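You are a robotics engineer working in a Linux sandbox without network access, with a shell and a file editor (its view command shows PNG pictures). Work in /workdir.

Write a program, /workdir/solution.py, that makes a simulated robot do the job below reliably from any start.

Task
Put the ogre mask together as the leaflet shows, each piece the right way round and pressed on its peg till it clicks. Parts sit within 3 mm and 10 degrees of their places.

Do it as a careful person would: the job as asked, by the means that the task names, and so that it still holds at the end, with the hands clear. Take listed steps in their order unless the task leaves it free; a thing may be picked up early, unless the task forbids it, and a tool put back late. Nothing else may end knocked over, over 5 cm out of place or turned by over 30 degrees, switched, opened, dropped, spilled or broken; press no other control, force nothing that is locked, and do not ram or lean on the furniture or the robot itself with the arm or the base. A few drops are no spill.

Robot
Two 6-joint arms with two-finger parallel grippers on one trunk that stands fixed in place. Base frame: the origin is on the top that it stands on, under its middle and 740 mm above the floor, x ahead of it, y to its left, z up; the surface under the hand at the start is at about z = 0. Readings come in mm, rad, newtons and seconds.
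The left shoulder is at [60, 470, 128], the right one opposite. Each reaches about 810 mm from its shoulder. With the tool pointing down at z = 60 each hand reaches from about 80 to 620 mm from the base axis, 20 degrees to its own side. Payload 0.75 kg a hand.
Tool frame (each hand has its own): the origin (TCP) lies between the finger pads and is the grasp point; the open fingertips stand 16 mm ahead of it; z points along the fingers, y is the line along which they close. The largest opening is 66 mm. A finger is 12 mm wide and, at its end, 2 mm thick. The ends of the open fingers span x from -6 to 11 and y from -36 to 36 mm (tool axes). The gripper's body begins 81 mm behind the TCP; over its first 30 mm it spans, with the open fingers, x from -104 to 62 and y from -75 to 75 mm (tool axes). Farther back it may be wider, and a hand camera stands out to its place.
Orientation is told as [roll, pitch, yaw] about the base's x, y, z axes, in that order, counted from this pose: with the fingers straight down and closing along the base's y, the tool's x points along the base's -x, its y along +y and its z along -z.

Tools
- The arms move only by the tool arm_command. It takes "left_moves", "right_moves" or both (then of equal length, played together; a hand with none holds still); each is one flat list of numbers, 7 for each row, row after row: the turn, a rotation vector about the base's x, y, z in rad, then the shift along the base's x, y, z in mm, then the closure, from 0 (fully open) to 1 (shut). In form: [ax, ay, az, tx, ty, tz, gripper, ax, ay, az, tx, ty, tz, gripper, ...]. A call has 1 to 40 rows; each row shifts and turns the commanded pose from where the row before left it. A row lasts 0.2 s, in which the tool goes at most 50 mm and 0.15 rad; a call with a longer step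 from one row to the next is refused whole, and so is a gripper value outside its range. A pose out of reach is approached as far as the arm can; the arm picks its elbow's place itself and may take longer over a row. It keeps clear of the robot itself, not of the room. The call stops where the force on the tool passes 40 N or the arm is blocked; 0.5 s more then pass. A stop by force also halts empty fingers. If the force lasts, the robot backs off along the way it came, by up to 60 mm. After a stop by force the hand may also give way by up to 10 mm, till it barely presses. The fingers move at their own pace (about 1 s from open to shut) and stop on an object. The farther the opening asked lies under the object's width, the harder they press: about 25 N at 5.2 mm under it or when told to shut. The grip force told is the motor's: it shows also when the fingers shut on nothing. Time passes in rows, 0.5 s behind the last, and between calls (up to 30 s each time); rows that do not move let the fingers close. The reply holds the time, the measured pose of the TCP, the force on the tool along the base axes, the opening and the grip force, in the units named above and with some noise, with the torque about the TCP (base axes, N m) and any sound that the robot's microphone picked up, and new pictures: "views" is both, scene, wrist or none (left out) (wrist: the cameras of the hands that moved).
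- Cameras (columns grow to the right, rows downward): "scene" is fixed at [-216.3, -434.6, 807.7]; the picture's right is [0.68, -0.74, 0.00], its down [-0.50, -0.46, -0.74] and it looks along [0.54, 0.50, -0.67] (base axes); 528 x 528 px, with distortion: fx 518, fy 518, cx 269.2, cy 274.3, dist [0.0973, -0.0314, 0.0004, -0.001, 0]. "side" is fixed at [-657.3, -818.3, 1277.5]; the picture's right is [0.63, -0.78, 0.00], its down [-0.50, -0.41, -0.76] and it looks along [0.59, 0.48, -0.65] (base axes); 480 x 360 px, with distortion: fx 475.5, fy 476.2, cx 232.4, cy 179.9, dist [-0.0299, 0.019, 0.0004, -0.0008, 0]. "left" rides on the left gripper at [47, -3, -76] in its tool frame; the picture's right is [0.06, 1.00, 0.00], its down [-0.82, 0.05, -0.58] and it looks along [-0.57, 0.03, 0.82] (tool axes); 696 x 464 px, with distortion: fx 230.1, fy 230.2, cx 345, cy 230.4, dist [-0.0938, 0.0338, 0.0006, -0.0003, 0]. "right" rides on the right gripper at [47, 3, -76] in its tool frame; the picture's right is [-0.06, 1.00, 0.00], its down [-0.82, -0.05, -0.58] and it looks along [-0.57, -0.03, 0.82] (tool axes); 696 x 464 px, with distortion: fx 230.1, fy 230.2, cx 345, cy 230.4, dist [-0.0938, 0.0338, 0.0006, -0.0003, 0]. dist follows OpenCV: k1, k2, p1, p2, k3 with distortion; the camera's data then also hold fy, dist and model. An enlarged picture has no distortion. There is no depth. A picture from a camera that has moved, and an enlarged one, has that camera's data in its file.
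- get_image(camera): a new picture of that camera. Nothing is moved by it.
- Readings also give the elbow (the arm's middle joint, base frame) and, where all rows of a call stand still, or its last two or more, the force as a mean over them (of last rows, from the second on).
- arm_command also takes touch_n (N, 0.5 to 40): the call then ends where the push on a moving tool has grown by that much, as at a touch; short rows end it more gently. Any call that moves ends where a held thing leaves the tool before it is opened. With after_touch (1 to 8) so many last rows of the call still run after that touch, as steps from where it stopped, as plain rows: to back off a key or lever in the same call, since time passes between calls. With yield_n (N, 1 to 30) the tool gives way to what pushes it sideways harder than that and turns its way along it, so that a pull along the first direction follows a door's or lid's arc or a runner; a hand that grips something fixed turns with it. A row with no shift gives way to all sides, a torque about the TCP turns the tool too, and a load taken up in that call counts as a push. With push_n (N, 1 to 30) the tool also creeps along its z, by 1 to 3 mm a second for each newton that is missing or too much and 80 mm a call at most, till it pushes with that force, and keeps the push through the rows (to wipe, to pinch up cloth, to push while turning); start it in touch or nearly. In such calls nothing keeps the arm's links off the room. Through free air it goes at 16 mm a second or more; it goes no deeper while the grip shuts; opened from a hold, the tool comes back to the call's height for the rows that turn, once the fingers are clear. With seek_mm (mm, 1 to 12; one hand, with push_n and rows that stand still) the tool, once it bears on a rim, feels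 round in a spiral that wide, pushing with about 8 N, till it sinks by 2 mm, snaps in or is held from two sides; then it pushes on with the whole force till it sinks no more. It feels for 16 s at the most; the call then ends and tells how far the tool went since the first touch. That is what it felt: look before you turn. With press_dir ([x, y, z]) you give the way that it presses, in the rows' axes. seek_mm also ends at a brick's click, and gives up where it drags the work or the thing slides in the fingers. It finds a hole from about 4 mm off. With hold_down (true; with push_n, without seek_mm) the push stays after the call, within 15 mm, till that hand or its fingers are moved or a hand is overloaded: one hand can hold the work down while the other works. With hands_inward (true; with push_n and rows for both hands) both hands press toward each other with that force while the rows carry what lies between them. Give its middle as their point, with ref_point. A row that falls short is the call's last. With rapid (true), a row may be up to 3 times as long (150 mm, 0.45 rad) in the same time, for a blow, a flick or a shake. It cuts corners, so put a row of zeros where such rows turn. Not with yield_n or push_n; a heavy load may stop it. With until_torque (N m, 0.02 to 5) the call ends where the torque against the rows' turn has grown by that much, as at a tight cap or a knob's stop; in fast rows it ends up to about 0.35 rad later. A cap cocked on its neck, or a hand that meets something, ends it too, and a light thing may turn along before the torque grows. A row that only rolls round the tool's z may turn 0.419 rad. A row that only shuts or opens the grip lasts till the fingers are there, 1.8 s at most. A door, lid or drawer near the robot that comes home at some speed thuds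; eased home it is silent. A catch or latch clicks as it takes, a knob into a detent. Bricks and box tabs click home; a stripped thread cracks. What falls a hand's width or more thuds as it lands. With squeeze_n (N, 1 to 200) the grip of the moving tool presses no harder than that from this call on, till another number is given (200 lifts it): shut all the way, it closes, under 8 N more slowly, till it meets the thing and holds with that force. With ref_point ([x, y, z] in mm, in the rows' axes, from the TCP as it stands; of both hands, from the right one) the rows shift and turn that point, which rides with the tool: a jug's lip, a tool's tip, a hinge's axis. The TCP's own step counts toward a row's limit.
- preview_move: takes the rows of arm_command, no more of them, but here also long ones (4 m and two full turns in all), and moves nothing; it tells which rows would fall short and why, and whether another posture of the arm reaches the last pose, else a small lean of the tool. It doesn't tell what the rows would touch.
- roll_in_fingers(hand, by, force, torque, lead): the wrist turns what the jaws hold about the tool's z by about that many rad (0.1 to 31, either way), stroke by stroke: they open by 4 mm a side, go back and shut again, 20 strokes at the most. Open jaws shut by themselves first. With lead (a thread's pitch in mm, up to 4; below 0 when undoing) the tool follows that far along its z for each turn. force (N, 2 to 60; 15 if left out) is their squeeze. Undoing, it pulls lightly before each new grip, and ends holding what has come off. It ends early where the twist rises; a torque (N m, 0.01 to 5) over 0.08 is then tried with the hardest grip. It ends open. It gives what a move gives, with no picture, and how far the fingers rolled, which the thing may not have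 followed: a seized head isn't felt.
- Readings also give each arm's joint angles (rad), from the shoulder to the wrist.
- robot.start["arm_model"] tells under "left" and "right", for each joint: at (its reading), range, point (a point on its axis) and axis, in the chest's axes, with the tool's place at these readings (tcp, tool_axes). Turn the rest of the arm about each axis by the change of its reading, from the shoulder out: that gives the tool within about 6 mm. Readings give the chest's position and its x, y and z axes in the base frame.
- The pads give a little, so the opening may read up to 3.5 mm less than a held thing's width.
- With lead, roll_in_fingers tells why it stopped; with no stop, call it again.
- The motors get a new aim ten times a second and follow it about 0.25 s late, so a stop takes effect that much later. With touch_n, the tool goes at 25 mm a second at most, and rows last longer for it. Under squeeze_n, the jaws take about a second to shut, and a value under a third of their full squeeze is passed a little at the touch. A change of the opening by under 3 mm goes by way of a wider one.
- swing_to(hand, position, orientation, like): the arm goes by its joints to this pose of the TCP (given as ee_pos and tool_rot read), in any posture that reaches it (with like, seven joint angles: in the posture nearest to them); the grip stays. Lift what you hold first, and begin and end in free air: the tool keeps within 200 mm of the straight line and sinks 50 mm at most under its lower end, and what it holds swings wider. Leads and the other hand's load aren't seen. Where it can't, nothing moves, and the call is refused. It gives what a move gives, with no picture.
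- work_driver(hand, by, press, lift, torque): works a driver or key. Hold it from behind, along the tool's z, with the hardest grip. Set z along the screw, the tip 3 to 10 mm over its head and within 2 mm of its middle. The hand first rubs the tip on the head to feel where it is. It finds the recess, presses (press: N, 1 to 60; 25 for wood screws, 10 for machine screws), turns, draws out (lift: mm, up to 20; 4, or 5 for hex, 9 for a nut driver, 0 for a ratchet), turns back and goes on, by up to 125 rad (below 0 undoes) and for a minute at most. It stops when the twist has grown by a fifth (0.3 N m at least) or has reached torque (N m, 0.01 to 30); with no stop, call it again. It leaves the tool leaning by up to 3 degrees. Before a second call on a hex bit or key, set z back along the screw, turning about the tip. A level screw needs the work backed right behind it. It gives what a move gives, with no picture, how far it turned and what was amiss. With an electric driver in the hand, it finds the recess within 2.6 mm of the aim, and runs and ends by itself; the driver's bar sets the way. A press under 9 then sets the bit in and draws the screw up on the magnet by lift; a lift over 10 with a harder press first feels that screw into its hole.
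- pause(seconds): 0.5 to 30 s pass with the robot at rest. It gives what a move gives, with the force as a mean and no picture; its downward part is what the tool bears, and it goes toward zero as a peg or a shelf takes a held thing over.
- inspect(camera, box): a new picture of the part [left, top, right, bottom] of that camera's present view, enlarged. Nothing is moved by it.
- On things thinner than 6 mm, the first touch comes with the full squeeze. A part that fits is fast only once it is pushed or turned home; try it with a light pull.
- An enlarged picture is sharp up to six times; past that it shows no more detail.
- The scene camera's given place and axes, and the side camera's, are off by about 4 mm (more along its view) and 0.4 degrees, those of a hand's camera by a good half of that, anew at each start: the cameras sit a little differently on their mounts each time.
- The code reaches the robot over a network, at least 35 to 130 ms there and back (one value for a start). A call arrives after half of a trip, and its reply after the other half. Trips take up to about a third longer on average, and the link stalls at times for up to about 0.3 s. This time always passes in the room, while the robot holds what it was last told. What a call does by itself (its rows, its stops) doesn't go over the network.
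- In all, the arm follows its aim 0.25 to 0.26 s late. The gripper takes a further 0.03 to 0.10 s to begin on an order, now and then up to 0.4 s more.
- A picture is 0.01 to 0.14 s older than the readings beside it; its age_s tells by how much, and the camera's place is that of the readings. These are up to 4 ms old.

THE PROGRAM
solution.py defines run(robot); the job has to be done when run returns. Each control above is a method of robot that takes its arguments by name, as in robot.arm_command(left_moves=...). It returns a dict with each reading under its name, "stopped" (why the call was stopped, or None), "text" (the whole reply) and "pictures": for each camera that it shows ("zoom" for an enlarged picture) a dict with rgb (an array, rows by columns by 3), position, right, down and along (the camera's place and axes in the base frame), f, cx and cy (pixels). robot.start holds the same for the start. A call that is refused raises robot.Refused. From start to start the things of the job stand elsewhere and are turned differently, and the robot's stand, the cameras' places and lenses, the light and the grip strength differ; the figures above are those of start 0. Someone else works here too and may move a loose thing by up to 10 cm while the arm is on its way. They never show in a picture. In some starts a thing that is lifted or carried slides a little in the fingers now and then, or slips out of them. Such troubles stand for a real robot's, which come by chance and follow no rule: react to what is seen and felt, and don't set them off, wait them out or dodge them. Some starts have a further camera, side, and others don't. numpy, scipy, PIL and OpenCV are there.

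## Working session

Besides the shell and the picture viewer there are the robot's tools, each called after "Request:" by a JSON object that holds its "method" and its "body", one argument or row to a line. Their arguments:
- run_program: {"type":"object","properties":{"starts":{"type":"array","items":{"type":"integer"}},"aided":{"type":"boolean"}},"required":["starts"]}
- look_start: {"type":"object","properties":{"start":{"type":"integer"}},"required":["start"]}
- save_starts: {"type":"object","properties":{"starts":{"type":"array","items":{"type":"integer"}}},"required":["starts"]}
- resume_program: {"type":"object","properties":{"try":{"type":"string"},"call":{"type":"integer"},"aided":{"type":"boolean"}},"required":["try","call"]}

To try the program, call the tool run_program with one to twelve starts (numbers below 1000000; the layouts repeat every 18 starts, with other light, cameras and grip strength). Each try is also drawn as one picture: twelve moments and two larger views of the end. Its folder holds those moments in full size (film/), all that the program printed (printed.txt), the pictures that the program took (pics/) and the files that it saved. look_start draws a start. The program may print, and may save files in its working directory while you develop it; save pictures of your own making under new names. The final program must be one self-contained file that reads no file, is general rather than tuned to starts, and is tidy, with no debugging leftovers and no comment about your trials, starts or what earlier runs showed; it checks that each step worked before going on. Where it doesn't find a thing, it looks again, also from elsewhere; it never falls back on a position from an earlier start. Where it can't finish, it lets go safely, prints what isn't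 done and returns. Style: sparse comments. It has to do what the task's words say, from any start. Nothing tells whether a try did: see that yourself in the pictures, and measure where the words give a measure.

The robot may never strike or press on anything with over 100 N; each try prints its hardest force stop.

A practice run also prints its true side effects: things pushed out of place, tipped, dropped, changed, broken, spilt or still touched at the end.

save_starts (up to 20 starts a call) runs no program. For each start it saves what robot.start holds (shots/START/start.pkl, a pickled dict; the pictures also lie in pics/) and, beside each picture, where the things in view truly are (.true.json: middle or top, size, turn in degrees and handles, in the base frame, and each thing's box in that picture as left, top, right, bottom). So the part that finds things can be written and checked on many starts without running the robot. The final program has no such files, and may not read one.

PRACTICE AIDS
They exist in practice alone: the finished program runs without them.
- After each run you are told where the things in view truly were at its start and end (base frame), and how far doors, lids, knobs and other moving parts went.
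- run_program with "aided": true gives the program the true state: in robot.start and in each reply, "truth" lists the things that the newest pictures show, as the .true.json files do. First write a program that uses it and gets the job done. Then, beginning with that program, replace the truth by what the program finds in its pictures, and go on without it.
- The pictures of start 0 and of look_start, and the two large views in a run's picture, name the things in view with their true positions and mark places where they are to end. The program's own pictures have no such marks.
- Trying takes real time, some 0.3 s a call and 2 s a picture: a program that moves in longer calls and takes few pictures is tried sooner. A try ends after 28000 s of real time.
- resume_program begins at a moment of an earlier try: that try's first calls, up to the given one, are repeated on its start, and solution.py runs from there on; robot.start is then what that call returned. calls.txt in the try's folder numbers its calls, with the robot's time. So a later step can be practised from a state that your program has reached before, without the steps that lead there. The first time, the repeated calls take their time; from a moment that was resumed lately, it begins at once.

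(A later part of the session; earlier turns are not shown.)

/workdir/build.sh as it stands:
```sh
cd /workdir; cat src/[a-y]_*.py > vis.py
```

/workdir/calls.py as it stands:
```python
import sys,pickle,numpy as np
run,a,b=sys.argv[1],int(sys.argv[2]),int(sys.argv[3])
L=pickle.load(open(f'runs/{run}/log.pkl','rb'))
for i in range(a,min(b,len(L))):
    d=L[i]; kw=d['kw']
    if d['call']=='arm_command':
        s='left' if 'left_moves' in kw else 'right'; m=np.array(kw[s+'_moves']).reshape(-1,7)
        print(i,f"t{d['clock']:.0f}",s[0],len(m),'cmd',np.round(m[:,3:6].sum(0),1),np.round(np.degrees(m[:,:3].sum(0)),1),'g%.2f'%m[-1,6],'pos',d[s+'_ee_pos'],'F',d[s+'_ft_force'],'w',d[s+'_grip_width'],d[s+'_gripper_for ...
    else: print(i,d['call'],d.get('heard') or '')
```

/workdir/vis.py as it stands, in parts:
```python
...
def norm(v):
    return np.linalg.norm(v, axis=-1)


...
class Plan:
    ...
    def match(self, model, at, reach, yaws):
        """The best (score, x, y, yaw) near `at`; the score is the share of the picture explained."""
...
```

```bash
cd /workdir; cat src/a_head.py src/e_arm.py src/f_belief.py src/g_hand.py
```

```text
"""Puts the ogre mask together in the leaflet's order.

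The arm's readings are off by some millimetres and degrees, so every grasp and every
fit is steered by the hand cameras: drawn models of the mask and of each piece are
fitted to the pictures. Lengths are in mm; poses are 4 x 4 matrices.
"""
from functools import cache, cached_property, lru_cache
from itertools import product

import cv2
import numpy as np
from numpy.lib.stride_tricks import sliding_window_view
from scipy.linalg import block_diag
from scipy.ndimage import gaussian_filter
from scipy.spatial import cKDTree
from scipy.spatial.transform import Rotation


class Setback(Exception):
    """A step didn't work out and has to be begun again."""


def check(condition, trouble):
    if not condition:
        raise Setback(trouble)


def cheapest(options, default=None):
    return min(options, key=lambda option: option[0], default=default)


def pose(shift=(0, 0, 0), turn=(0, 0, 0)):
    m = np.eye(4)
    m[:3, :3] = cv2.Rodrigues(np.array(turn, float))[0]
    m[:3, 3] = shift
    return m


def flat(x, y, z, yaw=0.0):
    return pose((x, y, z), (0, 0, yaw))


def lifted(m, height):
    return pose((0, 0, height)) @ m


def inv(m):
    return np.linalg.inv(m)


def carry(m, points):
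    return np.asarray(points, float) @ m[:3, :3].T + m[:3, 3]


def turn_of(m):
    return Rotation.from_matrix(m[:3, :3]).as_rotvec()


def twist(m):
    return np.r_[m[:3, 3], turn_of(m)]


def gap(a, b):
    """The shift and turn, about the fixed axes, that lead from one pose to another."""
    return np.r_[b[:3, 3] - a[:3, 3], turn_of(b @ inv(a))]


def yaw_of(m):
    return np.arctan2(m[1, 0] - m[0, 1], m[0, 0] + m[1, 1])


def lean_of(m):
    """What is left of a pose's turn without its yaw."""
    return turn_of(m @ flat(0, 0, 0, -yaw_of(m)))


def tilt_of(m):
    return np.arccos(np.clip(m[2, 2], -1, 1))


def wrap(angle):
    return (angle + np.pi) % (2 * np.pi) - np.pi


def norm(v):
    return np.linalg.norm(v, axis=-1)


def unit(v):
    return v / np.maximum(norm(v), 1e-9)[..., None]


# ---------------------------------------------------------------- arms

GRIP = pose((2.4, 0, 16), (0, np.pi, 0))
WRIST = 216
JOINTS = [0, 1, 3, 4, 5, 6]
PLAY = np.array([0.002, 0.011, 0.006, 0.001, 0.0015, 0.0015])
SAG = np.array([0, -0.013, -0.007, 0, -0.002, 0])


class Chain:
    """An arm's kinematics. Poses are those of the grip: its origin lies between the
    fingertips, its z points up the fingers and they close along its y."""

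    def __init__(self, start, side):
        model = start['arm_model'][side]
        chest = pose(start['chest position'])
        self.home = np.array(model['at'])[JOINTS]
        self.limits = np.array(model['range'])[JOINTS]
        self.limits[4, 0] = 0.3  # nearer to straight, the wrist may flip over
        self.points = carry(chest, model['point'])[JOINTS]
        self.axes = unit(np.array(model['axis'])[JOINTS])
        axes = Rotation.from_matrix(np.transpose(model['tool_axes']))
        self.rest = chest @ pose(model['tcp'], axes.as_rotvec()) @ GRIP

    def links(self, q):
        """The grip's pose, and a point on each joint's axis with its direction."""
        m, points, axes = np.eye(4), [], []
        for point, axis, angle in zip(self.points, self.axes, q - self.home):
            points.append(carry(m, point))
            axes.append(m[:3, :3] @ axis)
            step = pose(turn=axis * angle)
            step[:3, 3] = point - step[:3, :3] @ point
            m = m @ step
        return m @ self.rest, np.array(points), np.array(axes)

    def place(self, q):
        return self.links(q)[0]

    def refine(self, q, target, rounds=20):
        """The joint angles near q that give the pose, and whether they do."""
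        scale = np.array([1, 1, 1, 200, 200, 200.0])
        for _ in range(rounds):
            place, points, axes = self.links(q)
            error = gap(place, target) * scale
            if norm(error) < 0.01:
                break
            slope = np.hstack([np.cross(axes, place[:3, 3] - points), axes]) * scale
            step = np.linalg.solve(slope @ slope.T + 20 * np.eye(6), slope @ error)
            q = q + step / max(1, abs(step).max() / 0.5)
        return q, norm(error) < 0.3

    def solve(self, target):
        """The joint angles for a pose, elbow up; None if it is out of comfortable reach."""
        wrist = carry(target, (0, 0, WRIST))
        if norm(wrist - self.points[1]) > 597:
            return None
        q = np.array([self.home[0], 0.1, 1.3, 0, 1.7, 0])
        bearing = lambda point: np.arctan2(*(point - self.points[0])[1::-1])
        q[0] += self.axes[0, 2] * wrap(bearing(wrist) - bearing(self.points[4]))
        place, _, axes = self.links(q)
        q[5] = wrap(yaw_of(target) - yaw_of(place)) * np.sign(axes[5, 2])
        q, found = self.refine(q, target)
        q[5] = wrap(q[5])
        inside = (q > self.limits[:, 0] + 0.08).all() and (q < self.limits[:, 1] - 0.08).all()
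        return q if found and inside else None


def read_grip(reply, side):
    turn = Rotation.from_euler('xyz', reply[side + '_tool_rot']) * Rotation.from_rotvec((0, np.pi, 0))
    return pose(reply[side + '_ee_pos'], turn.as_rotvec()) @ GRIP


class Drive(Chain):
    """Moves an arm by its readings. A joint comes to rest short of its `aim` by its
    sag and by the play that friction leaves it, so both are added to every command."""

    def __init__(self, robot, side):
        super().__init__(robot.start, side)
        self.robot, self.side = robot, side
        self.closure, self.snaps, self.pops = 0.0, 0, 0
        self.sag, self.free_sag = SAG.copy(), SAG.copy()
        self.note(robot.start)
        self.aim = self.q + SAG

    def note(self, reply):
        self.q = self.refine(np.array(reply[self.side + '_joint angles'])[JOINTS], read_grip(reply, self.side), 3)[0]
        self.width = reply[self.side + '_grip_width']
        self.load = reply[self.side + '_ft_force'][2]
        heard = str(reply.get('heard'))
        self.snaps += heard.count('snap') + heard.count('click')
        self.pops += heard.count('pop')

    def send(self, aims):
        """Commands one row for each set of angles."""
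        for first in range(0, len(aims), 40):
            poses = [self.place(q) @ inv(GRIP) for q in [self.aim, *aims[first:first + 40]]]
            rows = [gap(a, b) for a, b in zip(poses, poses[1:])]
            moves = [float(v) for row in rows for v in (*row[3:], *row[:3], self.closure)]
            reply = self.robot.arm_command(**{self.side + '_moves': moves})
            self.note(reply)
            if reply['stopped'] or 'out of reach' in reply['text']:
                self.aim, self.sag = self.q, SAG.copy()
                raise Setback(reply['stopped'] or 'the arm fell short')
            self.aim = aims[first:first + 40][-1]

    def line(self, goal, pace):
        """The angles along a straight line to the goal, eased at both ends."""
        first, last = self.place(self.q), self.place(goal)
        spin = wrap(yaw_of(last) - yaw_of(first))
        by_joints = (goal - self.q) @ self.links((self.q + goal) / 2)[2][:, 2]
        spin += 2 * np.pi * round((by_joints - spin) / (2 * np.pi))
        lean = lean_of(last) - lean_of(first)
        shift = last[:3, 3] - first[:3, 3]
        count = int(np.ceil(1.5 * max(norm(shift) / pace, (abs(spin) + norm(lean)) / 0.13, 0.1)))
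        t = np.linspace(0, 1, count + 1)[1:]
        path = [self.q]
        for s in t * t * (3 - 2 * t):
            m = pose(first[:3, 3] + s * shift, lean_of(first) + s * lean) @ flat(0, 0, 0, yaw_of(first) + s * spin)
            path.append(self.refine(path[-1], m)[0])

    def follow(self, aims, slack, trust):
        """Sends the aims, and learns the sag of the joints that moved."""
        before = self.q
        self.send([*aims, aims[-1]])
        self.sag += trust * (abs(self.q - before) > 0.002) * (self.aim - self.q - slack - self.sag)

    def drive(self, goal, pace=40):
        path = self.line(goal, pace)
        slack = self.aim - self.q - self.sag
        for change in np.diff(path, axis=0):
            slack = np.clip(slack + change, -PLAY, PLAY)
        leads = np.linspace(self.aim - self.q, self.sag + slack, len(path))
        self.follow((path + leads)[1:], slack, 0.5)
        self.free_sag = self.sag.copy()

    def step(self, change, rows=1):
        """A short move of the joints. One that stuck last time is led further."""
        slack, way = self.aim - self.q - self.sag, np.sign(change)
        slack = np.where(way, way * np.maximum(way * slack, PLAY), np.clip(slack, -PLAY - 0.002, PLAY + 0.002))
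        aims = np.linspace(self.q, self.q + change, rows + 1)[1:] + self.sag + slack
        self.follow(aims, way * PLAY, 0.4 * abs(way))

    def relax(self):
        """Takes the push off whatever the hand touches."""
        self.sag = self.free_sag.copy()
        self.send([self.q + self.sag] * 2)


class Belief:
    """A Kalman filter over the arms' errors and the places of the things."""

    def __init__(self):
        self.x, self.cov = np.zeros(0), np.zeros((0, 0))

    def add(self, values, spread):
        self.x = np.r_[self.x, values]
        self.cov = block_diag(self.cov, np.diag(np.square(spread)))
        return np.arange(len(self.x) - len(values), len(self.x))

    def loosen(self, slots, spread, keep=1.0):
        self.x[slots] *= keep
        self.cov[slots] *= keep
        self.cov[:, slots] *= keep
        self.cov[slots, slots] += np.square(spread)

    def linear(self, function, slots):
        """A function of the state: its value and its slope."""
        value = function(self.x)
        slope = np.zeros((len(value), len(self.x)))
        for slot in slots:
            x = self.x.copy()
            x[slot] += 1e-4
            slope[:, slot] = (function(x) - value) / 1e-4
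        return value, slope

    def update(self, misfit, slots, firmness, doubt):
        """Draws `misfit` toward zero, unless it is too large to believe. `doubt` is the
        covariance of what the measurement's own firmness leaves out."""
        eye, before = np.eye(len(doubt)), self.x
        for _ in range(2):
            value, slope = self.linear(misfit, slots)
            value = value + slope @ (before - self.x)
            weight = np.linalg.solve(eye + firmness @ (doubt + slope @ self.cov @ slope.T), firmness)
            gain = self.cov @ slope.T @ weight
            self.x = before - gain @ value
        if value @ weight @ value > 36:
            self.x = before
            return False
        self.cov = self.cov - gain @ slope @ self.cov
        self.cov = (self.cov + self.cov.T) / 2
        return True


class Thing:
    """Something that lies level, at a place that the belief holds."""

    def __init__(self, belief, name, place, spread):
        self.belief, self.name, self.z = belief, name, place[2, 3]
        self.model = PIECES.get(name, MASK)
        self.slots = belief.add([*place[:2, 3], yaw_of(place)], [spread, spread, spread / 60])

    def place(self, x=None):
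        x, y, yaw = (self.belief.x if x is None else x)[self.slots]
        return flat(x, y, self.z, yaw)

    def unsettle(self, spread):
        self.belief.loosen(self.slots, [spread, spread, spread / 100])

    def learn(self, arm, fit):
        """Takes in a fit. One that disagrees with the belief means that the thing has moved."""
        ray = np.r_[inv(fit.place)[:3, 3], 0, 0, 0]
        if self.model is MASK:
            doubt = np.diag(np.square([0.3, 0.3, 0.4, 0.003, 0.003, 0.0015])) + np.outer(ray, ray) * 0.002 ** 2
        else:
            doubt = np.diag(np.square([0.5, 0.5, 1, 0.05, 0.05, 0.02])) + np.outer(ray, ray) * 0.015 ** 2
        misfit = lambda x: twist(inv(arm.eye(x) @ fit.place) @ self.place(x))
        for _ in range(2):
            if self.belief.update(misfit, np.r_[arm.slots, self.slots], fit.firmness, doubt):
                return True
            self.unsettle(60)
        return False


JOINT_ERROR = np.radians([1, 0.7, 0.7, 3.5, 3.5, 3])
BASE_ERROR = np.array([8.0, 8.0, 2.0])
MOUNT_ERROR = np.array([2, 2, 2, 0.004, 0.004, 0.004])
LOCAL_ERROR = np.array([0.8, 0.8, 0.8, 0.003, 0.003, 0.003])
STIFFNESS = np.array([200, 500, 420, 40, 70, 20]) * 1000.0
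FINGER_SHAPE = np.array([(0, y * side, z) for side in (1, -1) for y, z in ((25, 5), (55, 50))], float)
HAND_SHAPE = np.array([(x, y * side, z) for z in (95, 128) for side in (1, -1) for x, y in (
    (22, 75), (-22, 75), (0, 45), (-62, 22), (-35, 22), (60, 22), (106, 15))], float)
HOVER = 60


def clearance(points):
    """How far points are from the robot's pole and bases, the leaflet and the room's sides."""
    x, y, z = np.moveaxis(points, -1, 0)
    pole = np.hypot(x + 0.35 * np.maximum(z - 70, 0), y) - np.interp(z, [35, 100], [47, 24])
    bases = np.maximum(np.hypot(x - 60, abs(y) - 470) - np.interp(z, [25, 60], [115, 70]), z - 190)
    leaflet = np.max([0.88 * (505 + 0.16 * y + 0.53 * z - x), y - 105, z - 275], 0)
    sides = np.minimum(770 - x, np.maximum(200 - x, 555 - y))
    return np.min([pole, bases, leaflet, sides], 0)


class Arm(Drive):
    """An arm whose true pose is estimated. Its errors are offsets of the joints and of its
    base, the seat of its camera, and a small rest that changes as it moves."""

    def __init__(self, robot, side, belief):
        self.belief = belief
        self.slots = belief.add(np.zeros(21), np.r_[JOINT_ERROR, BASE_ERROR, MOUNT_ERROR, LOCAL_ERROR])
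        self.q = np.zeros(6)
        super().__init__(robot, side)
        self.lens = View(robot.start['pictures'][side])
        self.mount = inv(self.place(self.q)) @ self.lens.read
        self.knows_fingers = self.parked = False
        self.held, self.hold, self.free_load = None, np.eye(4), 3.0

    def note(self, reply):
        before = self.q
        super().note(reply)
        self.first_view = None
        keep = np.exp(-norm(self.q - before) / 0.6 - 0.01)
        self.belief.loosen(self.slots[15:], LOCAL_ERROR * np.sqrt(1 - keep ** 2), keep)

    def errors(self, x=None):
        return (self.belief.x if x is None else x)[self.slots]

    def grip(self, x=None):
        e = self.errors(x)
        m = self.place(self.q + e[:6])
        return pose(m[:3, 3] + e[6:9] + e[15:18], e[18:]) @ pose(-m[:3, 3]) @ m

    def camera(self, x=None):
        """The camera's pose in the grip's frame."""
        e = self.errors(x)
        return self.mount @ pose(e[9:12], e[12:15])

    def eye(self, x=None):
        return self.grip(x) @ self.camera(x)

    def angles(self, target):
        """The readings at which the grip would truly be at a pose, or None."""
        e = self.errors()
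        q = self.solve(pose(target[:3, 3] - e[6:9] - e[15:18], -e[18:]) @ pose(-target[:3, 3]) @ target)
        return None if q is None else q - e[:6]

    def effort(self, target, rise=HOVER + 12, floor=25):
        """How awkward a pose is; infinite if the arm can't take it and rise from it."""
        if self.angles(lifted(target, rise)) is None:
            return np.inf
        q = self.angles(target)
        if q is None:
            return np.inf
        shape = np.vstack([FINGER_SHAPE, HAND_SHAPE])
        room = min(clearance(carry(target, shape)).min(), clearance(carry(self.place(q), shape)).min() + 5,
                   carry(target, HAND_SHAPE)[:, 2].min() - floor)
        if room < 0:
            return np.inf
        roll = abs(q[5])
        return 0.3 * roll + 4 * max(0, roll - 2.6) + 3 * norm(lean_of(target)) + (max(0, 30 - room) / 12) ** 2

    def go(self, target, pace=40):
        q = self.angles(target)
        check(q is not None, 'a place is out of reach')
        self.drive(q, pace)

    def lift(self, height, pace=15):
        """Goes straight up; by the bare readings where that leads out of comfortable reach."""
        q = self.angles(lifted(self.grip(), height))
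        self.drive(self.refine(self.q, lifted(self.place(self.q), height))[0] if q is None else q, pace)

    def rise(self, target, height):
        """The angles for a pose that is raised to a height, or as far toward it as the arm reaches."""
        lowest = min(target[2, 3], carry(target, HAND_SHAPE)[:, 2].min() - 10)
        for lift in np.linspace(max(0, height - lowest), 0, 8):
            q = self.angles(lifted(target, lift))
            if q is not None:
                return q
        return None

    def in_the_open(self, q):
        """The angles that bring the hand far enough from the pole and the leaflet to turn."""
        m = start = self.place(q)
        for _ in range(8):
            if clearance(carry(m, (0, 0, 100))) > 125:
                break
            m = pose(np.r_[20 * unit((300, 100) - m[:2, 3]), 0]) @ m
        if m is start:
            return q
        moved, found = self.refine(q, m)
        return np.r_[moved[:5], q[5]] if found else q

    def travel(self, target, height):
        """Goes up, across with the fingertips at least at that height, and down to a pose."""
        self.parked = False
        goal, up = self.angles(target), self.rise(self.grip(), height)
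        check(goal is not None, 'a place is out of reach')
        up = self.q if up is None or abs(up[5] - self.q[5]) > 1 else up
        over = self.rise(target, height)
        route = [up, over]
        if abs(over[5] - up[5]) > 0.6:
            route = [up, self.in_the_open(up), self.in_the_open(over), over]
        for q in route + [goal]:
            if abs(q - self.q).max() > 0.015:
                self.drive(q, 30 if self.held else 45)

    def slope(self, point):
        """How a point of the room that rides with the grip shifts and turns with each joint."""
        _, points, axes = self.links(self.q + self.errors()[:6])
        return np.hstack([np.cross(axes, point - points), axes])

    def correct(self, error, point, fine):
        """Takes out a small error at a point. The stickier joints stay still where they can,
        at the price of a slight lean."""
        weights = np.array([1, 1, 1, 15, 15, 60])
        slope, free = self.slope(point) * weights, np.ones(6, bool)
        least = {1: 0.04 if fine else 0.01, 0: 0.015 if fine else 0.005, 2: 0.002, 3: 0.0012, 4: 0.0012, 5: 0.005}
        change = np.linalg.solve(slope.T, error * weights)
        for joint, limit in least.items():
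            if abs(change[joint]) < limit:
                free[joint], change[joint] = False, 0
                change[free] = np.linalg.lstsq(slope[free].T, error * weights, rcond=None)[0]
        self.step(change, 1 + int(max(norm(error[:3]) / 5, norm(error[3:]) / 0.08)))

    def error(self, target):
        """The shift and turn that would bring the grip, or what it holds, to a pose."""
        return gap(self.grip() @ self.hold, target)

    def advance(self, error, fine):
        """One correcting step; False if it was meant to go down and mostly didn't."""
        before = (self.grip() @ self.hold)[:3, 3]
        self.correct(error, before, fine)
        sunk = before[2] - (self.grip() @ self.hold)[2, 3]
        if error[2] < -2.5 and sunk > -0.7 * error[2]:
            self.free_load = max(self.load, (self.free_load + self.load) / 2, 1.0)
        return error[2] >= 0 or sunk > -0.4 * error[2]

    def descend(self, target, within, level=1.0):
        """Comes down in short steps till the grip, or what it holds, is at a pose or touches
        something. Gives the height that is left."""
        for _ in range(30):
            error = self.error(target)
            height, off = -error[2], norm(error[:2])
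            if abs(height) < level and off < within and abs(error[5]) < 0.015 * max(1, within):
                break
            if abs(height) < level or (height > 0 and off > 2 * within + 0.4 * height):
                error[2] = 0
            elif height > 3:
                error[2] = -max(0.6 * height, 3)
            if not self.advance(error, abs(height) < 8) and self.load > self.free_load + 6:
                self.relax()
                break
            within *= 1.02
        return -self.error(target)[2]

    def push(self, target, floor):
        """Goes down a peg till it clicks, sticks, or is `floor` above the pose."""
        snaps, within, sinking = self.snaps, 0.55, True
        for _ in range(45):
            error = self.error(target)
            height, force = -error[2], self.load - self.free_load
            if self.snaps > snaps or height < floor or (not sinking and force > (4 if height > 5 else 20)):
                break
            if not sinking and force > 4:
                self.bear_down(3)
                continue
            if height > PEG_HEIGHT + 0.8 and norm(error[:2]) > within:
                error[2], within = 0, 1.05 * within
            else:
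                error[2] = -1.7
            sinking = self.advance(error, True)
        self.relax()

    def bear_down(self, force):
        """Adds about so many newtons straight down at the grip, or at what it holds."""
        aim = self.aim - force * self.slope((self.grip() @ self.hold)[:3, 3])[:, 2] / STIFFNESS
        self.send([aim, aim])

    def set_width(self, width):
        closure = float(np.clip(1 - width / 66, 0, 1))
        if abs(closure - self.closure) > 0.01:
            self.closure = closure
            self.send([self.aim])

    def let_go(self, width):
        self.held, self.hold = None, np.eye(4)
        self.set_width(width)

    def picture(self, points=None, margin=0):
        """A picture, enlarged to these points of the room if some are given."""
        if points is None:
            view = View(self.robot.get_image(camera=self.side)['pictures'][self.side])
        else:
            seen = carry(inv(self.eye()), points)
            uv = np.clip(self.lens.pixel(seen), 0, self.lens.size)
            low, high = uv.min(0), uv.max(0)
            half = (high - low) / 2 + margin * self.lens.f / max(seen[:, 2].mean(), 30)
            half = self.lens.size / 2 * np.clip((2 * half / self.lens.size).max(), 1 / 6, 1)
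            centre = np.clip((low + high) / 2, half, self.lens.size - half)
            box = [int(v) for v in np.r_[centre - half, centre + half]]
            view = View(self.robot.inspect(camera=self.side, box=box)['pictures']['zoom'])
        self.first_view = self.first_view or (self.place(self.q), view.read)
        place, read = self.first_view  # the arm may creep while it stands
        self.q = self.refine(self.q, view.read @ inv(read) @ place, 3)[0]
        return view

    def cover(self, view):
        """The pixels that the fingers and what they hold may hide."""
        hidden = finger_cover(view, inv(self.camera()), self.width)
        if self.held:
            view.cover_piece(hidden, PIECES[self.held], inv(self.camera()) @ self.hold)
        return widen(hidden, 2)

    def find_fingers(self):
        """Learns the camera's seat from the open fingertips."""
        view = self.picture(carry(self.grip(), [(0, -48, 10), (0, 48, 10)]))
        fit = fit_model(self.width, view, inv(self.camera()), view.blank(), [4, 4, 4, 1e-3, 1e-3, 1e-3],
                        [(1.2, 5), (0.6, 4), (0.3, 3)])
        self.knows_fingers = fit.share > 0.7 and self.belief.update(
            lambda x: (self.camera(x) @ fit.place)[:3, 3], self.slots, fit.firmness[:3, :3], 0.04 * np.eye(3))

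    def see_held(self, view=None):
        """Finds how the piece sits in the fingers, for it may have slid or swung. False if that isn't clear."""
        check(self.width > 6, 'the piece is not in the fingers')
        model = PIECES[self.held]
        view = view or self.picture(carry(self.grip() @ self.hold, model.corners()), 8)
        hidden = finger_cover(view, inv(self.camera()), self.width)
        swings = self.held != 'jewel'  # that one looks the same however it leans
        slack = [3, 1, 2, 0.012, 0.12 if swings else 0.003, 0.05]

        def trial(slide):
            fit = fit_bodies([(model, slide @ self.hold, hidden)], view, inv(self.camera()), slack,
                             [(0.8, 5), (0.5, 4), (0.5, 4), (0.3, 3)])
            return fit.share, self.camera() @ fit.place @ slide @ self.hold

        share, hold = trial(np.eye(4))
        if share < 0.65:
            slides = [pose((x, 0, z), (0, swing, 0)) for x in (-8, -4, 0, 4, 8) for z in (-3, 0)
                      for swing in ((-0.25, 0, 0.25) if swings else (0,))]
            other = max(map(trial, slides), key=lambda result: result[0])
            share, hold = other if other[0] > share + 0.08 else (share, hold)
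        self.hold = hold if share > 0.45 else self.hold
        return share > 0.45
```

```bash
cd /workdir; cat src/j_job.py src/h_scene.py
```

```text
# ---------------------------------------------------------------- the job

class Job(Handling):
    """The left hand brings far pieces within the right hand's reach; that one mounts them."""

    def __init__(self, robot):
        super().__init__(robot)
        self.unheard = 0

    def see_both(self, arm):
        """Measures the held piece and the mask in one picture; False if the mask has gone."""
        aside = np.clip(0.5 * (inv(arm.grip()) @ self.mask.place())[1, 3], -35, 35)
        view = arm.picture(carry(arm.grip(), [(-75, aside - 60, -20), (75, aside + 60, -20), (-75, aside + 60, -20)]))
        check(arm.see_held(view), 'the %s sits oddly in the fingers' % arm.held)
        return self.see_mask(arm, view)

    def line_up(self, arm, seat, grasp):
        """Brings the held piece just above its peg."""
        goal = lambda height: lifted(self.mask.place() @ seat, height)
        for _ in range(4):
            slid = twist(arm.hold @ grasp)
            check(abs(slid[0]) < 6 and abs(slid[2]) < 4 and norm(slid[3:5]) < 0.24, 'the piece has slid in the fingers')
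            if abs(arm.error(goal(25))[:3] / (6, 6, 18)).max() > 1:
                self.travel(arm, goal(45) @ inv(arm.hold))
                if not self.see_both(arm):
                    self.find_mask()
                    continue
                arm.go(goal(24) @ inv(arm.hold), 15)
            arm.descend(goal(PEG_HEIGHT + 5), 1.2, 1.5)
            if not self.see_both(arm):
                self.find_mask()
            elif norm(arm.error(goal(PEG_HEIGHT + 5))[:3]) < 5:
                return
        raise Setback('the piece cannot be brought over its peg')

    def latched(self):
        """How many pieces have clicked home and not come loose again."""
        return sum(arm.snaps - arm.pops for arm in self.arms.values()) + self.unheard

    def slip_on(self, arm, name, seat, grasp):
        """Ends with the held piece on its peg."""
        before = self.latched()
        for shift in [(0, 0), (0, 0), (0, 0), (0.9, 0), (-0.9, 0), (0, 0.9), (0, -0.9)]:
            self.line_up(arm, seat, grasp)
            target = self.mask.place() @ seat @ pose((*shift, 0))
            arm.descend(lifted(target, PEG_HEIGHT + 2.5), 1.0)
            arm.push(target, 4.9 if name in CRAMPED or inv(arm.hold)[2, 3] < 1.2 else -3)
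            self.mask.unsettle(1.5)
            if self.latched() > before:
                return
            if self.see_both(arm):
                error = arm.error(self.mask.place() @ seat)
                if norm(error[:2]) < 2 and -error[2] < 5.8:
                    return
            arm.lift(8 + max(0, 8 + arm.error(target)[2]), 10)
            if self.latched() > before:
                arm.descend(target, 3)
                return
        raise Setback('the %s does not go on its peg' % name)

    def press(self, arm, name, seat):
        """Presses a piece that sits on its peg with the shut fingertips."""
        top = PIECES[name].height(np.zeros((1, 1, 2)))[0, 0]
        if name == 'diadem':
            top += PIECES['jewel'].top if len(self.mounted) == len(STEPS) else PEG_HEIGHT
        point = (0, {'moustache': -2, 'diadem': 3}.get(name, 0), top)
        spot = lambda turn: self.mask.place() @ seat @ flat(*point, turn)
        now = yaw_of(inv(self.mask.place() @ seat) @ arm.grip())
        turn = min(now + np.arange(-3, 4) * np.pi / 4, key=lambda turn: arm.effort(spot(turn)) + 2 * abs(turn - now))
        self.travel(arm, lifted(spot(turn), 30))
        arm.set_width(0)
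        check(self.see_mask(arm, arm.picture()), 'the mask is not where it was')
        arm.descend(lifted(spot(turn), 5), 1.0, 1.5)
        arm.push(spot(turn), -4)
        self.mask.unsettle(2)
        arm.lift(45)

    def offset(self, arm, view, entry):
        """How far a mounted piece in a picture is shifted and turned from its seat; None if it isn't seen."""
        name, seat = entry
        mask = inv(arm.eye()) @ self.mask.place()
        hidden = arm.cover(view) | self.cover_mounted(view, mask, entry)
        lean = 0.003 if name == 'jewel' else 0.05
        fit = fit_model(PIECES[name], view, mask @ seat, hidden, [3, 3, 2, lean, lean, 0.15], FINE)
        return twist(inv(mask @ seat) @ fit.place) if fit.share > 0.5 and fit.count > 15 else None

    def look_at_seat(self, arm, entry):
        view = arm.picture(carry(self.mask.place() @ entry[1], oval(0, 0, 70, n=8) @ np.eye(2, 3)))
        if not self.see_mask(arm, view):
            self.find_mask()
            view = arm.picture(carry(self.mask.place(), MASK.corners()))
        return self.offset(arm, view, entry)

    def secure(self):
        """Presses till no click is missing. A neighbour that has come loose goes first."""
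        newest, *near = sorted(self.mounted, key=lambda entry: norm(entry[1][:3, 3] - self.mounted[-1][1][:3, 3]))[:4]
        for spare, entries in ((1, near), (0, [newest, newest] + near)):
            for name, seat in entries:
                if self.latched() + spare < len(self.mounted):
                    self.press(self.arms['right'], name, seat)
        self.unheard += len(self.mounted) - self.latched()

    def mount(self, name, seat, grasp):
        arm = self.arms['right']
        self.slip_on(arm, name, seat, grasp)
        self.lost = (self.mask.place() @ seat)[:2, 3]
        arm.let_go(arm.width + 3.5)
        arm.lift(50, 12)
        offset = self.look_at_seat(arm, (name, seat))
        check(offset is not None or self.latched() > len(self.mounted), 'the %s has come off' % name)
        self.mounted.append((name, seat if offset is None else seat @ flat(0, 0, 0, offset[5])))
        self.lost = None

    def recover(self):
        """Ends with both hands empty and raised."""
        for arm in self.arms.values():
            if arm.held and arm.width > 6 and self.latched() <= len(self.mounted):
                self.set_aside(arm)
            elif arm.held:
                self.lost = arm.grip()[:2, 3]
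            if arm.grip()[2, 3] < 75 or arm.held:
                arm.let_go(max(arm.width + 4, 66 * (1 - arm.closure)))
                arm.lift(max(85 - arm.grip()[2, 3], 10))

    def persist(self, work, tries):
        """Does a piece of work, beginning again after a setback. Gives the last trouble, if any."""
        trouble = None
        for _ in range(tries):
            try:
                if trouble:
                    self.recover()
                return work()
            except Exception as setback:  # a refused call or a fit that breaks down counts as one too
                trouble = setback
        return trouble

    def prepare(self):
        self.calibrate()
        names = [name for name, _ in STEPS]
        self.survey(lambda: all(self.count(name) >= names.count(name) for name in PIECES))

    def do_step(self, name, seat):
        self.survey(lambda: self.lost is not None or self.count(name) or name in self.fallen)
        if (self.lost is not None or not self.count(name)) and self.retrieve(name, seat):
            self.mounted.append((name, seat))
        else:
            self.mount(name, seat, self.fetch(name, seat))

    def review(self):
        """Looks at the whole mask from several sides, till every piece has been seen in its place."""
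        arm, unseen = self.arms['right'], list(STEPS)
        for yaw in (0.3, 1.7, 2.6, -0.8):
            if unseen and self.look_at(arm, self.mask.place()[:3, 3], 220, yaw):
                view = arm.picture(carry(self.mask.place(), MASK.corners()), 35)
                if self.see_mask(arm, view) or self.search_mask(arm, view):
                    offsets = [self.offset(arm, view, (name, pose(socket))) for name, socket in unseen]
                    unseen = [step for step, offset in zip(unseen, offsets) if offset is None or norm(offset[:3]) > 3
                              or (PIECES[step[0]].period and norm(offset[3:]) > np.radians(10))]
        check(not unseen, 'not seen in place: ' + ', '.join(name for name, _ in unseen))
        check(not self.unheard, 'a click was not heard')

    def finish(self):
        for arm in self.arms.values():
            self.park(arm)


def run(robot):
    job = Job(robot)
    trouble = job.persist(job.prepare, 3)
    for name, socket in STEPS:
        trouble = trouble or job.persist(lambda: job.do_step(name, pose(socket)), 8) or job.persist(job.secure, 3)
    job.persist(job.recover, 3)
    trouble = trouble or job.persist(job.review, 1)
    job.persist(job.finish, 3)
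    if trouble:
        left = [name for name, _ in STEPS[len(job.mounted):]]
        print('Not done: %s (%s).' % (', '.join(left) or 'the last check', trouble))
    else:
        print('The mask is put together.')


# ---------------------------------------------------------------- the scene

# The leaflet's order, with each socket's place on the mask.
STEPS = [('nose', (0, 0, 0)), ('eye', (34.1, 26, 0)), ('eye', (-34.1, 26, 0)), ('diadem', (0, 87.9, 0)),
         ('eyebrow', (36, 57, 0)), ('eyebrow', (-36, 57, 0)), ('mouth', (0, -72.1, 0)), ('moustache', (0, -38, 0)),
         ('ear ornament', (89.8, 8, EAR_LEVEL)), ('ear ornament', (-89.8, 8, EAR_LEVEL)), ('jewel', (0, 90.9, 15))]

# Each piece's width, and the (x, y, z, yaw) at which the fingertips hold it so that they
# clear the pieces that are on the mask by then.
GRASPS = {'nose': (52, [(0, 2.3, 6, 0)]), 'eye': (30, [(0, 0, 4.2, 0)]), 'diadem': (45, [(0, 9.4, 5.5, 0)]),
          'eyebrow': (15.6, [(0, 1.7, 7.5, 0)]), 'mouth': (26.5, [(0, -1.5, 6.5, 0)]),
          'moustache': (20.5, [(28, -2.2, 8, -0.06), (-28, -2.2, 8, np.pi + 0.06)]),
          'ear ornament': (25.4, [(0, 0, 12, np.pi / 2)]), 'jewel': (20, [(0, 0, 3.5, 0)])}

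# These leave the fingers no room at their seats: they are let go on the peg and then pressed.
CRAMPED = ('moustache', 'ear ornament')

PARKING = {'left': flat(270, 350, 230, -0.5), 'right': flat(300, -350, 200, 0.4)}
TABLE = (0, 760, -340, 480)

# Where the cameras look over the table: (arm, x, y, distance, yaw).
STATIONS = [('left', 340, 170, 360, -1.57), ('left', 340, 20, 360, -1.57), ('left', 360, 320, 360, -1.57),
            ('left', 160, 190, 300, -0.3), ('left', 560, 240, 300, 0), ('right', 170, -70, 300, 0.3),
            ('right', 420, -60, 300, 0.3), ('left', 360, 230, 300, 0), ('right', 280, -250, 300, 1.57),
            ('right', 250, 60, 300, 1.57), ('left', 200, 330, 280, -2.2), ('left', 560, 380, 280, -0.8),
            ('right', 300, -460, 300, 0)]


class Scene:
    """What is known of the mask and the pieces, and the ways of looking at them."""

    def __init__(self, robot):
        self.belief = Belief()
        self.arms = {side: Arm(robot, side, self.belief) for side in PARKING}
        self.mask, self.loose, self.mounted = None, [], []
        self.fallen = set()  # kinds that may lie socket up, which a single view doesn't tell

    def travel(self, arm, target):
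        """Moves a hand over everything on the table, once the other one is out of the way."""
        for other in self.arms.values():
            if other is not arm:
                self.park(other)
        way = np.linspace(arm.grip()[:2, 3], target[:2, 3], 20)
        foot, reach = 0, 50
        if arm.held:
            points = carry(arm.grip() @ arm.hold, PIECES[arm.held].rings()) - arm.grip()[:3, 3]
            foot, reach = points[..., 2].min(), max(norm(points[..., :2]).max(), 30) + 10
        over_mask = self.mask is None or self.obstacles(level=25).query(way)[0].min() < reach
        arm.travel(target, (75 if over_mask else 45) - foot)

    def park(self, arm):
        if not arm.parked:
            arm.travel(PARKING[arm.side], 110)
            arm.parked = True

    def look_at(self, arm, point, distance, yaw, aside=0):
        """Brings a point into the part of the camera's view that the fingers leave free."""
        def aimed(turn, pitch):
            m = flat(*point, yaw + turn) @ pose(turn=(0, pitch, 0)) @ pose((44.6 - distance / 5, aside, distance - 92))
            return arm.effort(m, 0) + 3 * abs(turn), m

        effort, target = cheapest(aimed(turn, pitch) for turn in (0, -0.4, 0.4, -0.9, 0.9)
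                                  for pitch in (0, -0.25, -0.5, -0.7))
        try:
            check(effort < np.inf, 'there is no such view')
            self.travel(arm, target)
        except Setback:
            return False
        return True

    def cover_mounted(self, view, mask, but=None):
        """The pixels that the mounted pieces may hide of the mask, or of one of them."""
        hidden = view.blank()
        for name, seat in self.mounted:
            offset = None if but is None else (seat - but[1])[:3, 3]
            if but is None or (norm(offset) > 1 and offset[2] + PIECES[name].top > 1):
                view.cover_piece(hidden, PIECES[name], mask @ seat)
        return widen(hidden, 2)

    def cover_known(self, arm, view):
        """The pixels that the fingers and the known pieces may hide."""
        camera = inv(arm.eye())
        known = self.cover_mounted(view, camera @ self.mask.place())
        for thing in self.loose:
            view.cover_piece(known, thing.model, camera @ thing.place())
        return arm.cover(view) | widen(known, 3)

    def backdrop(self, arm, view):
        """The (pixels, colours) of the mask and the known pieces."""
        mask, skin = inv(arm.eye()) @ self.mask.place(), view.blank()
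        fill(skin, view.pixel(carry(mask, 0.95 * MASK.skin @ np.eye(2, 3))), 255)
        layers = [(mask_cover(view, mask), [WOOD, RED, BLACK]), (skin, [RED, PALE])]
        pieces = [(PIECES[name], mask @ seat, [RED, BLACK]) for name, seat in self.mounted]
        pieces += [(piece.model, inv(arm.eye()) @ piece.place(), [WOOD]) for piece in self.loose]
        for model, place, ground in sorted(pieces, key=lambda piece: -norm(piece[1][:3, 3])):
            pixels = view.blank()
            view.cover_piece(pixels, model, place)
            layers.append((widen(pixels, 4), model.colours + ground))
        return layers

    def fit_mask(self, view, guess, hidden, slack, steps):
        """Fits the mask together with the pieces that are on it."""
        bodies = [(MASK, np.eye(4), hidden | peg_cover(view, guess) | self.cover_mounted(view, guess))]
        bodies += [(PIECES[entry[0]], entry[1], hidden | self.cover_mounted(view, guess, entry))
                   for entry in self.mounted]
        return fit_bodies(bodies, view, guess, slack, steps)

    def search_mask(self, arm, view):
        """Finds the mask anywhere in a picture."""
        hidden = arm.cover(view)
        plan = Plan(view, arm.eye(), hidden, (-50, 620, -420, 280), FACE_Z, 4.0)
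        best = Fit(None)
        for half in (0, np.pi):
            _, x, y, yaw = plan.match(MASK, np.array([285, -70]), 230, half + np.arange(15) * np.pi / 15)
            fit = Fit(inv(arm.eye()) @ flat(x, y, FACE_Z, yaw))
            for steps in ([(3, 6), (2, 5), (1.3, 5)], [(1.3, 5), (0.9, 4), (0.7, 3)]):
                fit = self.fit_mask(view, fit.place, hidden, [20, 20, 20, 0.1, 0.1, 0.1], steps)
            best = max(best, fit, key=lambda f: f.share)
        if best.share < 0.55 or best.count < 80:
            return False
        if self.mask is None or norm(twist(inv(arm.eye() @ best.place) @ self.mask.place())[5:]) > 0.3:
            seen = arm.eye() @ best.place
            self.mask = Thing(self.belief, 'mask', flat(*seen[:2, 3], FACE_Z, yaw_of(seen)), 60)
        return self.mask.learn(arm, best)

    def see_mask(self, arm, view):
        """Finds the mask in a picture, near where it is believed to be."""
        fit = self.fit_mask(view, inv(arm.eye()) @ self.mask.place(), arm.cover(view),
                            [5, 5, 4, 0.02, 0.02, 0.04], FINE + [(0.4, 3)])
        return fit.share > 0.6 and fit.count > 60 and self.mask.learn(arm, fit)

    def find_mask(self):
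        arm = self.arms['right']
        for x, y, yaw in ((280, -100, 1.0), (280, -100, 0), (300, 30, 1.5), (280, -230, 1.5), (180, -100, 2.2)):
            if self.look_at(arm, (x, y, FACE_Z), 330, yaw) and self.search_mask(arm, arm.picture()):
                return
        raise Setback('the mask is not to be seen')

    def calibrate(self):
        """Learns each arm's errors by looking at the mask from several sides."""
        for arm in self.arms.values():
            self.park(arm)
            arm.find_fingers()
        self.find_mask()
        for side, yaws in (('right', (2.2, 0, 1.2)), ('left', (-1.2, -2, -0.4))):
            arm, seen = self.arms[side], 0
            for yaw in yaws:
                if self.look_at(arm, self.mask.place()[:3, 3], 230, yaw):
                    if seen or self.search_mask(arm, arm.picture()):
                        view = arm.picture(carry(self.mask.place(), MASK.corners()), 10)
                        seen += self.see_mask(arm, view) or self.search_mask(arm, view)
                    if not arm.knows_fingers:
                        arm.find_fingers()
            check(seen, 'the %s camera cannot make out the mask' % side)

    def fit_piece(self, arm, view, name, place):
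        return fit_model(PIECES[name], view, inv(arm.eye()) @ place, arm.cover(view), [6, 6, 3, 0.02, 0.02, 0.15], FINE)

    def spot_pieces(self, arm, view):
        """Adds the pieces on the table that a picture shows and that aren't known yet."""
        hidden = self.cover_known(arm, view) | mask_cover(view, inv(arm.eye()) @ self.mask.place())
        plan = Plan(view, arm.eye(), hidden, TABLE, 10, 2.0)
        for middle, reach, colours in plan.blobs():
            if middle[0] < 25 or clearance(np.r_[middle, 0]) < 0:
                continue
            guesses = [(name, flat(x, y, 0, yaw)) for score, x, y, yaw, name
                       in plan.identify(middle, reach, colours)[:3] if score > 0.15]
            if guesses:
                close = arm.picture(np.vstack([carry(place, PIECES[name].corners()) for name, place in guesses]), 8)
                fit, name, place = max(((self.fit_piece(arm, close, *guess), *guess) for guess in guesses),
                                       key=lambda result: result[0].share)
                piece = Thing(self.belief, name, place, 20)
                if fit.share > 0.56 and fit.count > 25 and name not in self.fallen and piece.learn(arm, fit):
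                    self.loose = [other for other in self.loose
                                  if norm(other.place()[:2, 3] - piece.place()[:2, 3]) > 16] + [piece]

    def survey(self, enough):
        """Looks over the table from one place after another, till enough is found."""
        for side, x, y, distance, yaw in STATIONS:
            if enough():
                break
            arm = self.arms[side]
            if self.look_at(arm, (x, y, 0), distance, yaw):
                self.spot_pieces(arm, arm.picture())

    def count(self, name):
        return sum(piece.name == name for piece in self.loose)

    def see_piece(self, arm, piece, roughly):
        """Makes sure of a piece's place. If it has gone, looks round for it."""
        model, guesses = piece.model, [piece.place()]
        view = arm.picture() if roughly else arm.picture(carry(piece.place(), model.corners()), 12)
        if roughly:
            x, y = piece.place()[:2, 3]
            plan = Plan(view, arm.eye(), arm.cover(view), (x - 120, x + 120, y - 120, y + 120), 10, 1.5)
            turns = np.linspace(-0.24, 0.24, 5) if model.period else np.zeros(1)
            _, x, y, yaw = plan.match(model, np.array([x, y]), 25, yaw_of(piece.place()) + turns)
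            guesses.append(flat(x, y, 0, yaw))
        fit = max((self.fit_piece(arm, view, piece.name, guess) for guess in guesses), key=lambda fit: fit.count)
        if not (fit.share > 0.52 and fit.count > 20 and piece.learn(arm, fit)):
            self.loose.remove(piece)
            self.look_round(arm, piece.place()[:2, 3])
            raise Setback('the %s is not where it was' % piece.name)

    def look_round(self, arm, point):
        if self.look_at(arm, (*point, 0), 300, yaw_of(arm.grip())):
            self.spot_pieces(arm, arm.picture())

    def odd_spots(self, arm, view, name, wood):
        """The points that have this piece's colour, or stand out from the table, where nothing is known to be."""
        points = np.dstack(np.meshgrid(np.arange(0, 700, 4.0), np.arange(-620, 480, 4.0), 8.0))
        points[..., 2] += FACE_Z * (lookup(MASK.depth, MASK.texel(carry(inv(self.mask.place()), points)[..., :2])) > 0)
        layers, hidden = self.backdrop(arm, view), self.cover_known(arm, view)
        seen = carry(inv(arm.eye()), points)
        score = lookup(evidence(view, wood, [PIECES[name].colour], layers, hidden), view.pixel(seen))
        plan = Plan(view, arm.eye(), hidden | widen(layers[0][0], 3), (0, 700, -620, 480), 8, 4.0)
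        score = np.maximum(score, 0.6 * (norm(plan.excess) > 0.2))
        score = gaussian_filter(score, 1.2) - gaussian_filter(score, 12)
        sight = np.linspace(points, arm.eye()[:3, 3], 12)
        score *= (clearance(sight).min(0) > 14) * np.clip(2.4 - norm(seen) / 220, 0, 1)
        spots = []
        while score.max() > 0.2 and len(spots) < 3:
            spots.append(points.reshape(-1, 3)[score.argmax()])
            score *= norm(points - spots[-1]) > 60
        return spots

    def nearer_arm(self, point):
        return self.arms['right' if norm(point[:2] - self.arms['right'].points[0, :2]) < 570 else 'left']

    def study(self, name, point, wood):
        """How well, and in which pose, a piece that lies anyhow near a point fits views from all round it."""
        arm, model, looks, maps = self.nearer_arm(point), PIECES[name], [], []
        bearing = np.arctan2(*(point - arm.points[0])[1::-1])
        for turn, aside in ((-0.7, 105), (0.7, 105), (0.7, -105), (-0.7, -105)):
            if any(self.look_at(arm, point, 175, *way) for way in ((bearing + turn, aside), (bearing, aside / 2))):
                view = arm.picture([point], model.radius + 25)
                odd = evidence(view, wood, model.colours, self.backdrop(arm, view), arm.cover(view))
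                looks.append((view, arm.eye(), self.cover_known(arm, view)))
                maps.append((view, arm.eye(), odd))
        return find_pose(model, looks, maps, point) if len(looks) > 1 else (0, pose(point))

    def find_stray(self, name, near):
        """The pose of a piece that has fallen. It is first looked for near a point."""
        stations = [] if near is None else [(self.nearer_arm(near).side, *near, 300, yaw) for yaw in (1.4, -1.4)]
        refuted = []
        for side, x, y, distance, yaw in stations + STATIONS:
            arm = self.arms[side]
            if not self.look_at(arm, (x, y, 0), distance, yaw):
                continue
            view = arm.picture()
            wood = wood_colour(view, arm.cover(view))
            for point in self.odd_spots(arm, view, name, wood):
                if all(norm(point - other) > 35 for other in refuted):
                    share, place = self.study(name, point, wood)
                    if 0.24 < share < 0.65:
                        closer = self.study(name, carry(place, PIECES[name].corners().mean(0)), wood)
                        share, place = max((share, place), closer, key=lambda result: result[0])
                    if share > 0.5:
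                        return place
                    refuted.append(point)
        raise Setback('no %s is to be seen' % name)

    def obstacles(self, but=None, level=0):
        """A tree of the points, seen from above, of all that stands higher than a level."""
        face, ears = ([np.c_[size * outline, np.full(len(outline), z)] for size in (0.3, 0.55, 0.8, 1)]
                      for outline, z in ((MASK.rim[::4], 0), (oval(0, 10, 109, 50, 60), EAR_LEVEL)))
        pegs = [np.add(socket, [(-5, 0, PEG_HEIGHT), (5, 0, PEG_HEIGHT)]) for _, socket in STEPS]
        mounted = [carry(seat, PIECES[name].rings()[[1, 8], ::4]).reshape(-1, 3) for name, seat in self.mounted]
        points = [carry(self.mask.place(), np.vstack(face + ears + pegs + mounted))]
        points += [carry(piece.place(), piece.model.rings()[1, ::4]) for piece in self.loose if piece is not but]
        points = np.vstack(points)
        return cKDTree(points[points[:, 2] > min(level, 45), :2])
```

```bash
cd /workdir; cp -r src v/src_029; bash build.sh && cp vis.py solution.py; python -c "import solution; print('ok')"; grep -nE "open\(|pickle|truth|imwrite|\.save|start [0-9]|run [0-9]|TODO|debug" solution.py; grep -n "print(" solution.py; python calls.py 029_start63 462 470
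```

```text
ok
1080:    def in_the_open(self, q):
1101:            route = [up, self.in_the_open(up), self.in_the_open(over), over]
1530:def footprint(name, grasp):
1566:        room = obstacles.query(carry(place, footprint(name, grasp))[:, :2])[0].min()
1603:        outline = np.vstack([model.rings()[0, ::6], footprint(name, grasp), footprint(name, grasps[0][1])])
1957:        print('Not done: %s (%s).' % (', '.join(left) or 'the last check', trouble))
1959:        print('The mask is put together.')
462 t612 r 2 cmd [ 0.2  0.5 -5.7] [ 0.4 -0.1  0.3] g0.43 pos [237.2, 67.7, 28.4] F [1.4, 4.0, 2.8] w 37.3 0.1  
463 t613 r 2 cmd [ 0.1  0.4 -2.9] [ 0.3 -0.1  0. ] g0.43 pos [237.2, 67.4, 24.1] F [1.7, 5.1, 3.0] w 37.3 0.1  
464 t614 r 2 cmd [0.8 2.5 4.8] [ 0.5 -0.2 -0. ] g0.43 pos [237.2, 68.0, 23.7] F [-2.6, -8.0, -2.0] w 37.3 0.1  
465 t615 r 2 cmd [ 0.3 -0.   1.8] [-0.1 -0.1  0. ] g0.43 pos [237.3, 68.0, 23.8] F [-0.9, -2.8, -1.5] w 37.3 0.1  
466 t616 r 2 cmd [0.  0.  1.8] [-0.1  0.  -0. ] g0.43 pos [237.7, 68.3, 26.3] F [-2.4, -11.4, -2.1] w 37.3 0.1  
467 t617 r 1 cmd [0. 0. 0.] [-0.  0.  0.] g1.00 pos [239.1, 69.3, 32.5] F [-2.0, -6.8, 1.3] w 0.0 16.4  
468 t618 r 1 cmd [0. 0. 0.] [-0.  0.  0.] g0.94 pos [238.3, 70.3, 32.2] F [3.9, 12.5, 7.5] w 4.5 1.2  
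469 t620 r 9 cmd [-0.7 -0.4 83.5] [ 1.4 -0.4  0. ] g0.94 pos [238.5, 69.3, 98.0] F [0.3, 1.7, -5.5] w 4.0 0.1  
```

```bash
cd /workdir; cat calls.py; cat > w1.py <<'EOF'
import pickle, glob, numpy as np, subprocess, re
rows=[]
for d in sorted(glob.glob('runs/02[6-9]_*')):
    try:
        out=subprocess.run(['python','calls.py',d.split('/')[1],'0','5000'],capture_output=True,text=True).stdout.splitlines()
    except Exception as e:
        continue
    hist={'r':[], 'l':[]}
    for l in out:
        m=re.match(r'(\d+) t\d+ ([rl]) (\d+) cmd \[(.*?)\] \[(.*?)\] g([\d.]+) pos \[(.*?)\] F \[(.*?)\] w ([-\d.]+)',l)
        if not m: continue
        side=m[2]; cmd=np.array(m[4].split(),float); g=float(m[6]); pos=np.array(m[7].split(','),float); F=np.array(m[8].split(','),float); w=float(m[9])
        h=hist[side]
        if h and g==1.0 and h[-1][1]<0.9 and h[-1][2][2]<45:
            rows.append((d[5:],int(m[1]),side,h[-1][0][2],h[-1][3][2],pos[2]-h[-1][2][2],np.linalg.norm((pos-h[-1][2])[:2]),w))
        h.append((cmd,g,pos,F,w))
print(len(rows))
a=np.array([r[3:] for r in rows])
for lo,hi in ((-99,-1),(-1,1),(1,99)):
    s=a[(a[:,0]>=lo)&(a[:,0]<hi)]
    print('last cmd z',lo,hi,len(s),'rise pct',np.percentile(s[:,2],[50,90,100]).round(1))
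for lo,hi in ((-99,-1),(-1,1),(1,3),(3,99)):
    s=a[(a[:,1]>=lo)&(a[:,1]<hi)]
    print('Fz',lo,hi,len(s),'rise pct',np.percentile(s[:,2],[50,90,100]).round(1))
for r in rows:
    if r[5]>1.5 or r[7]<6: print(r[:3],np.round(r[3:],1))
EOF
python w1.py
```

```text
import sys,pickle,numpy as np
run,a,b=sys.argv[1],int(sys.argv[2]),int(sys.argv[3])
L=pickle.load(open(f'runs/{run}/log.pkl','rb'))
for i in range(a,min(b,len(L))):
    d=L[i]; kw=d['kw']
    if d['call']=='arm_command':
        s='left' if 'left_moves' in kw else 'right'; m=np.array(kw[s+'_moves']).reshape(-1,7)
        print(i,f"t{d['clock']:.0f}",s[0],len(m),'cmd',np.round(m[:,3:6].sum(0),1),np.round(np.degrees(m[:,:3].sum(0)),1),'g%.2f'%m[-1,6],'pos',d[s+'_ee_pos'],'F',d[s+'_ft_force'],'w',d[s+'_grip_width'],d[s+'_gripper_force'],d.get('heard') or '',d['stopped'] or '')
    else: print(i,d['call'],d.get('heard') or '')
513
last cmd z -99 -1 358 rise pct [-0.5 -0.1  0.2]
last cmd z -1 1 35 rise pct [-0.2  0.1  0.1]
last cmd z 1 99 120 rise pct [0.2 1.8 7.1]
Fz -99 -1 44 rise pct [0.5 2.2 6.2]
Fz -1 1 87 rise pct [0.1 1.3 7.1]
Fz 1 3 160 rise pct [-0.4 -0.1  1.7]
Fz 3 99 222 rise pct [-0.6 -0.2  0.2]
('026_start41', 510, 'r') [ 1.1 -1.5  3.   1.3 24.3]
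('026_start43', 678, 'r') [ 3.4 -2.4  1.8  0.2 18.7]
('028_start53', 469, 'l') [ 3.8 -0.5  1.7  0.9 19.3]
('028_start55', 390, 'r') [ 1.3 -1.1  2.   0.8 24.9]
('028_start55', 765, 'r') [ 1.2 -1.4  1.7  0.8 18.7]
('028_start56', 74, 'r') [ 1.2 -0.4  1.8  1.9 50.9]
('028_start56', 542, 'r') [ 3.6  1.   1.7  0.8 24.2]
('028_start57', 541, 'r') [ 1.3 -2.8  1.6  0.9 24.3]
('028_start58', 144, 'r') [ 1.4 -2.3  2.7  1.2 28.5]
('028_start60', 143, 'r') [ 1.  -2.   2.   0.4 28.3]
('029_start51', 385, 'r') [ 1.1 -1.3  2.2  2.  14.9]
('029_start51', 742, 'r') [ 2.  -1.8  2.1  0.9 24. ]
('029_start61', 205, 'l') [ 1.1 -0.1  2.3  0.9 43.9]
('029_start61', 344, 'r') [ 1.5 -0.9  1.9  0.3 14.5]
('029_start61', 635, 'r') [ 4.4 -3.1  2.6  1.  18.5]
('029_start63', 268, 'r') [ 5.3 -0.4  7.1  2.8  0.1]
('029_start63', 467, 'r') [ 1.8 -2.1  6.2  1.7  0. ]
```

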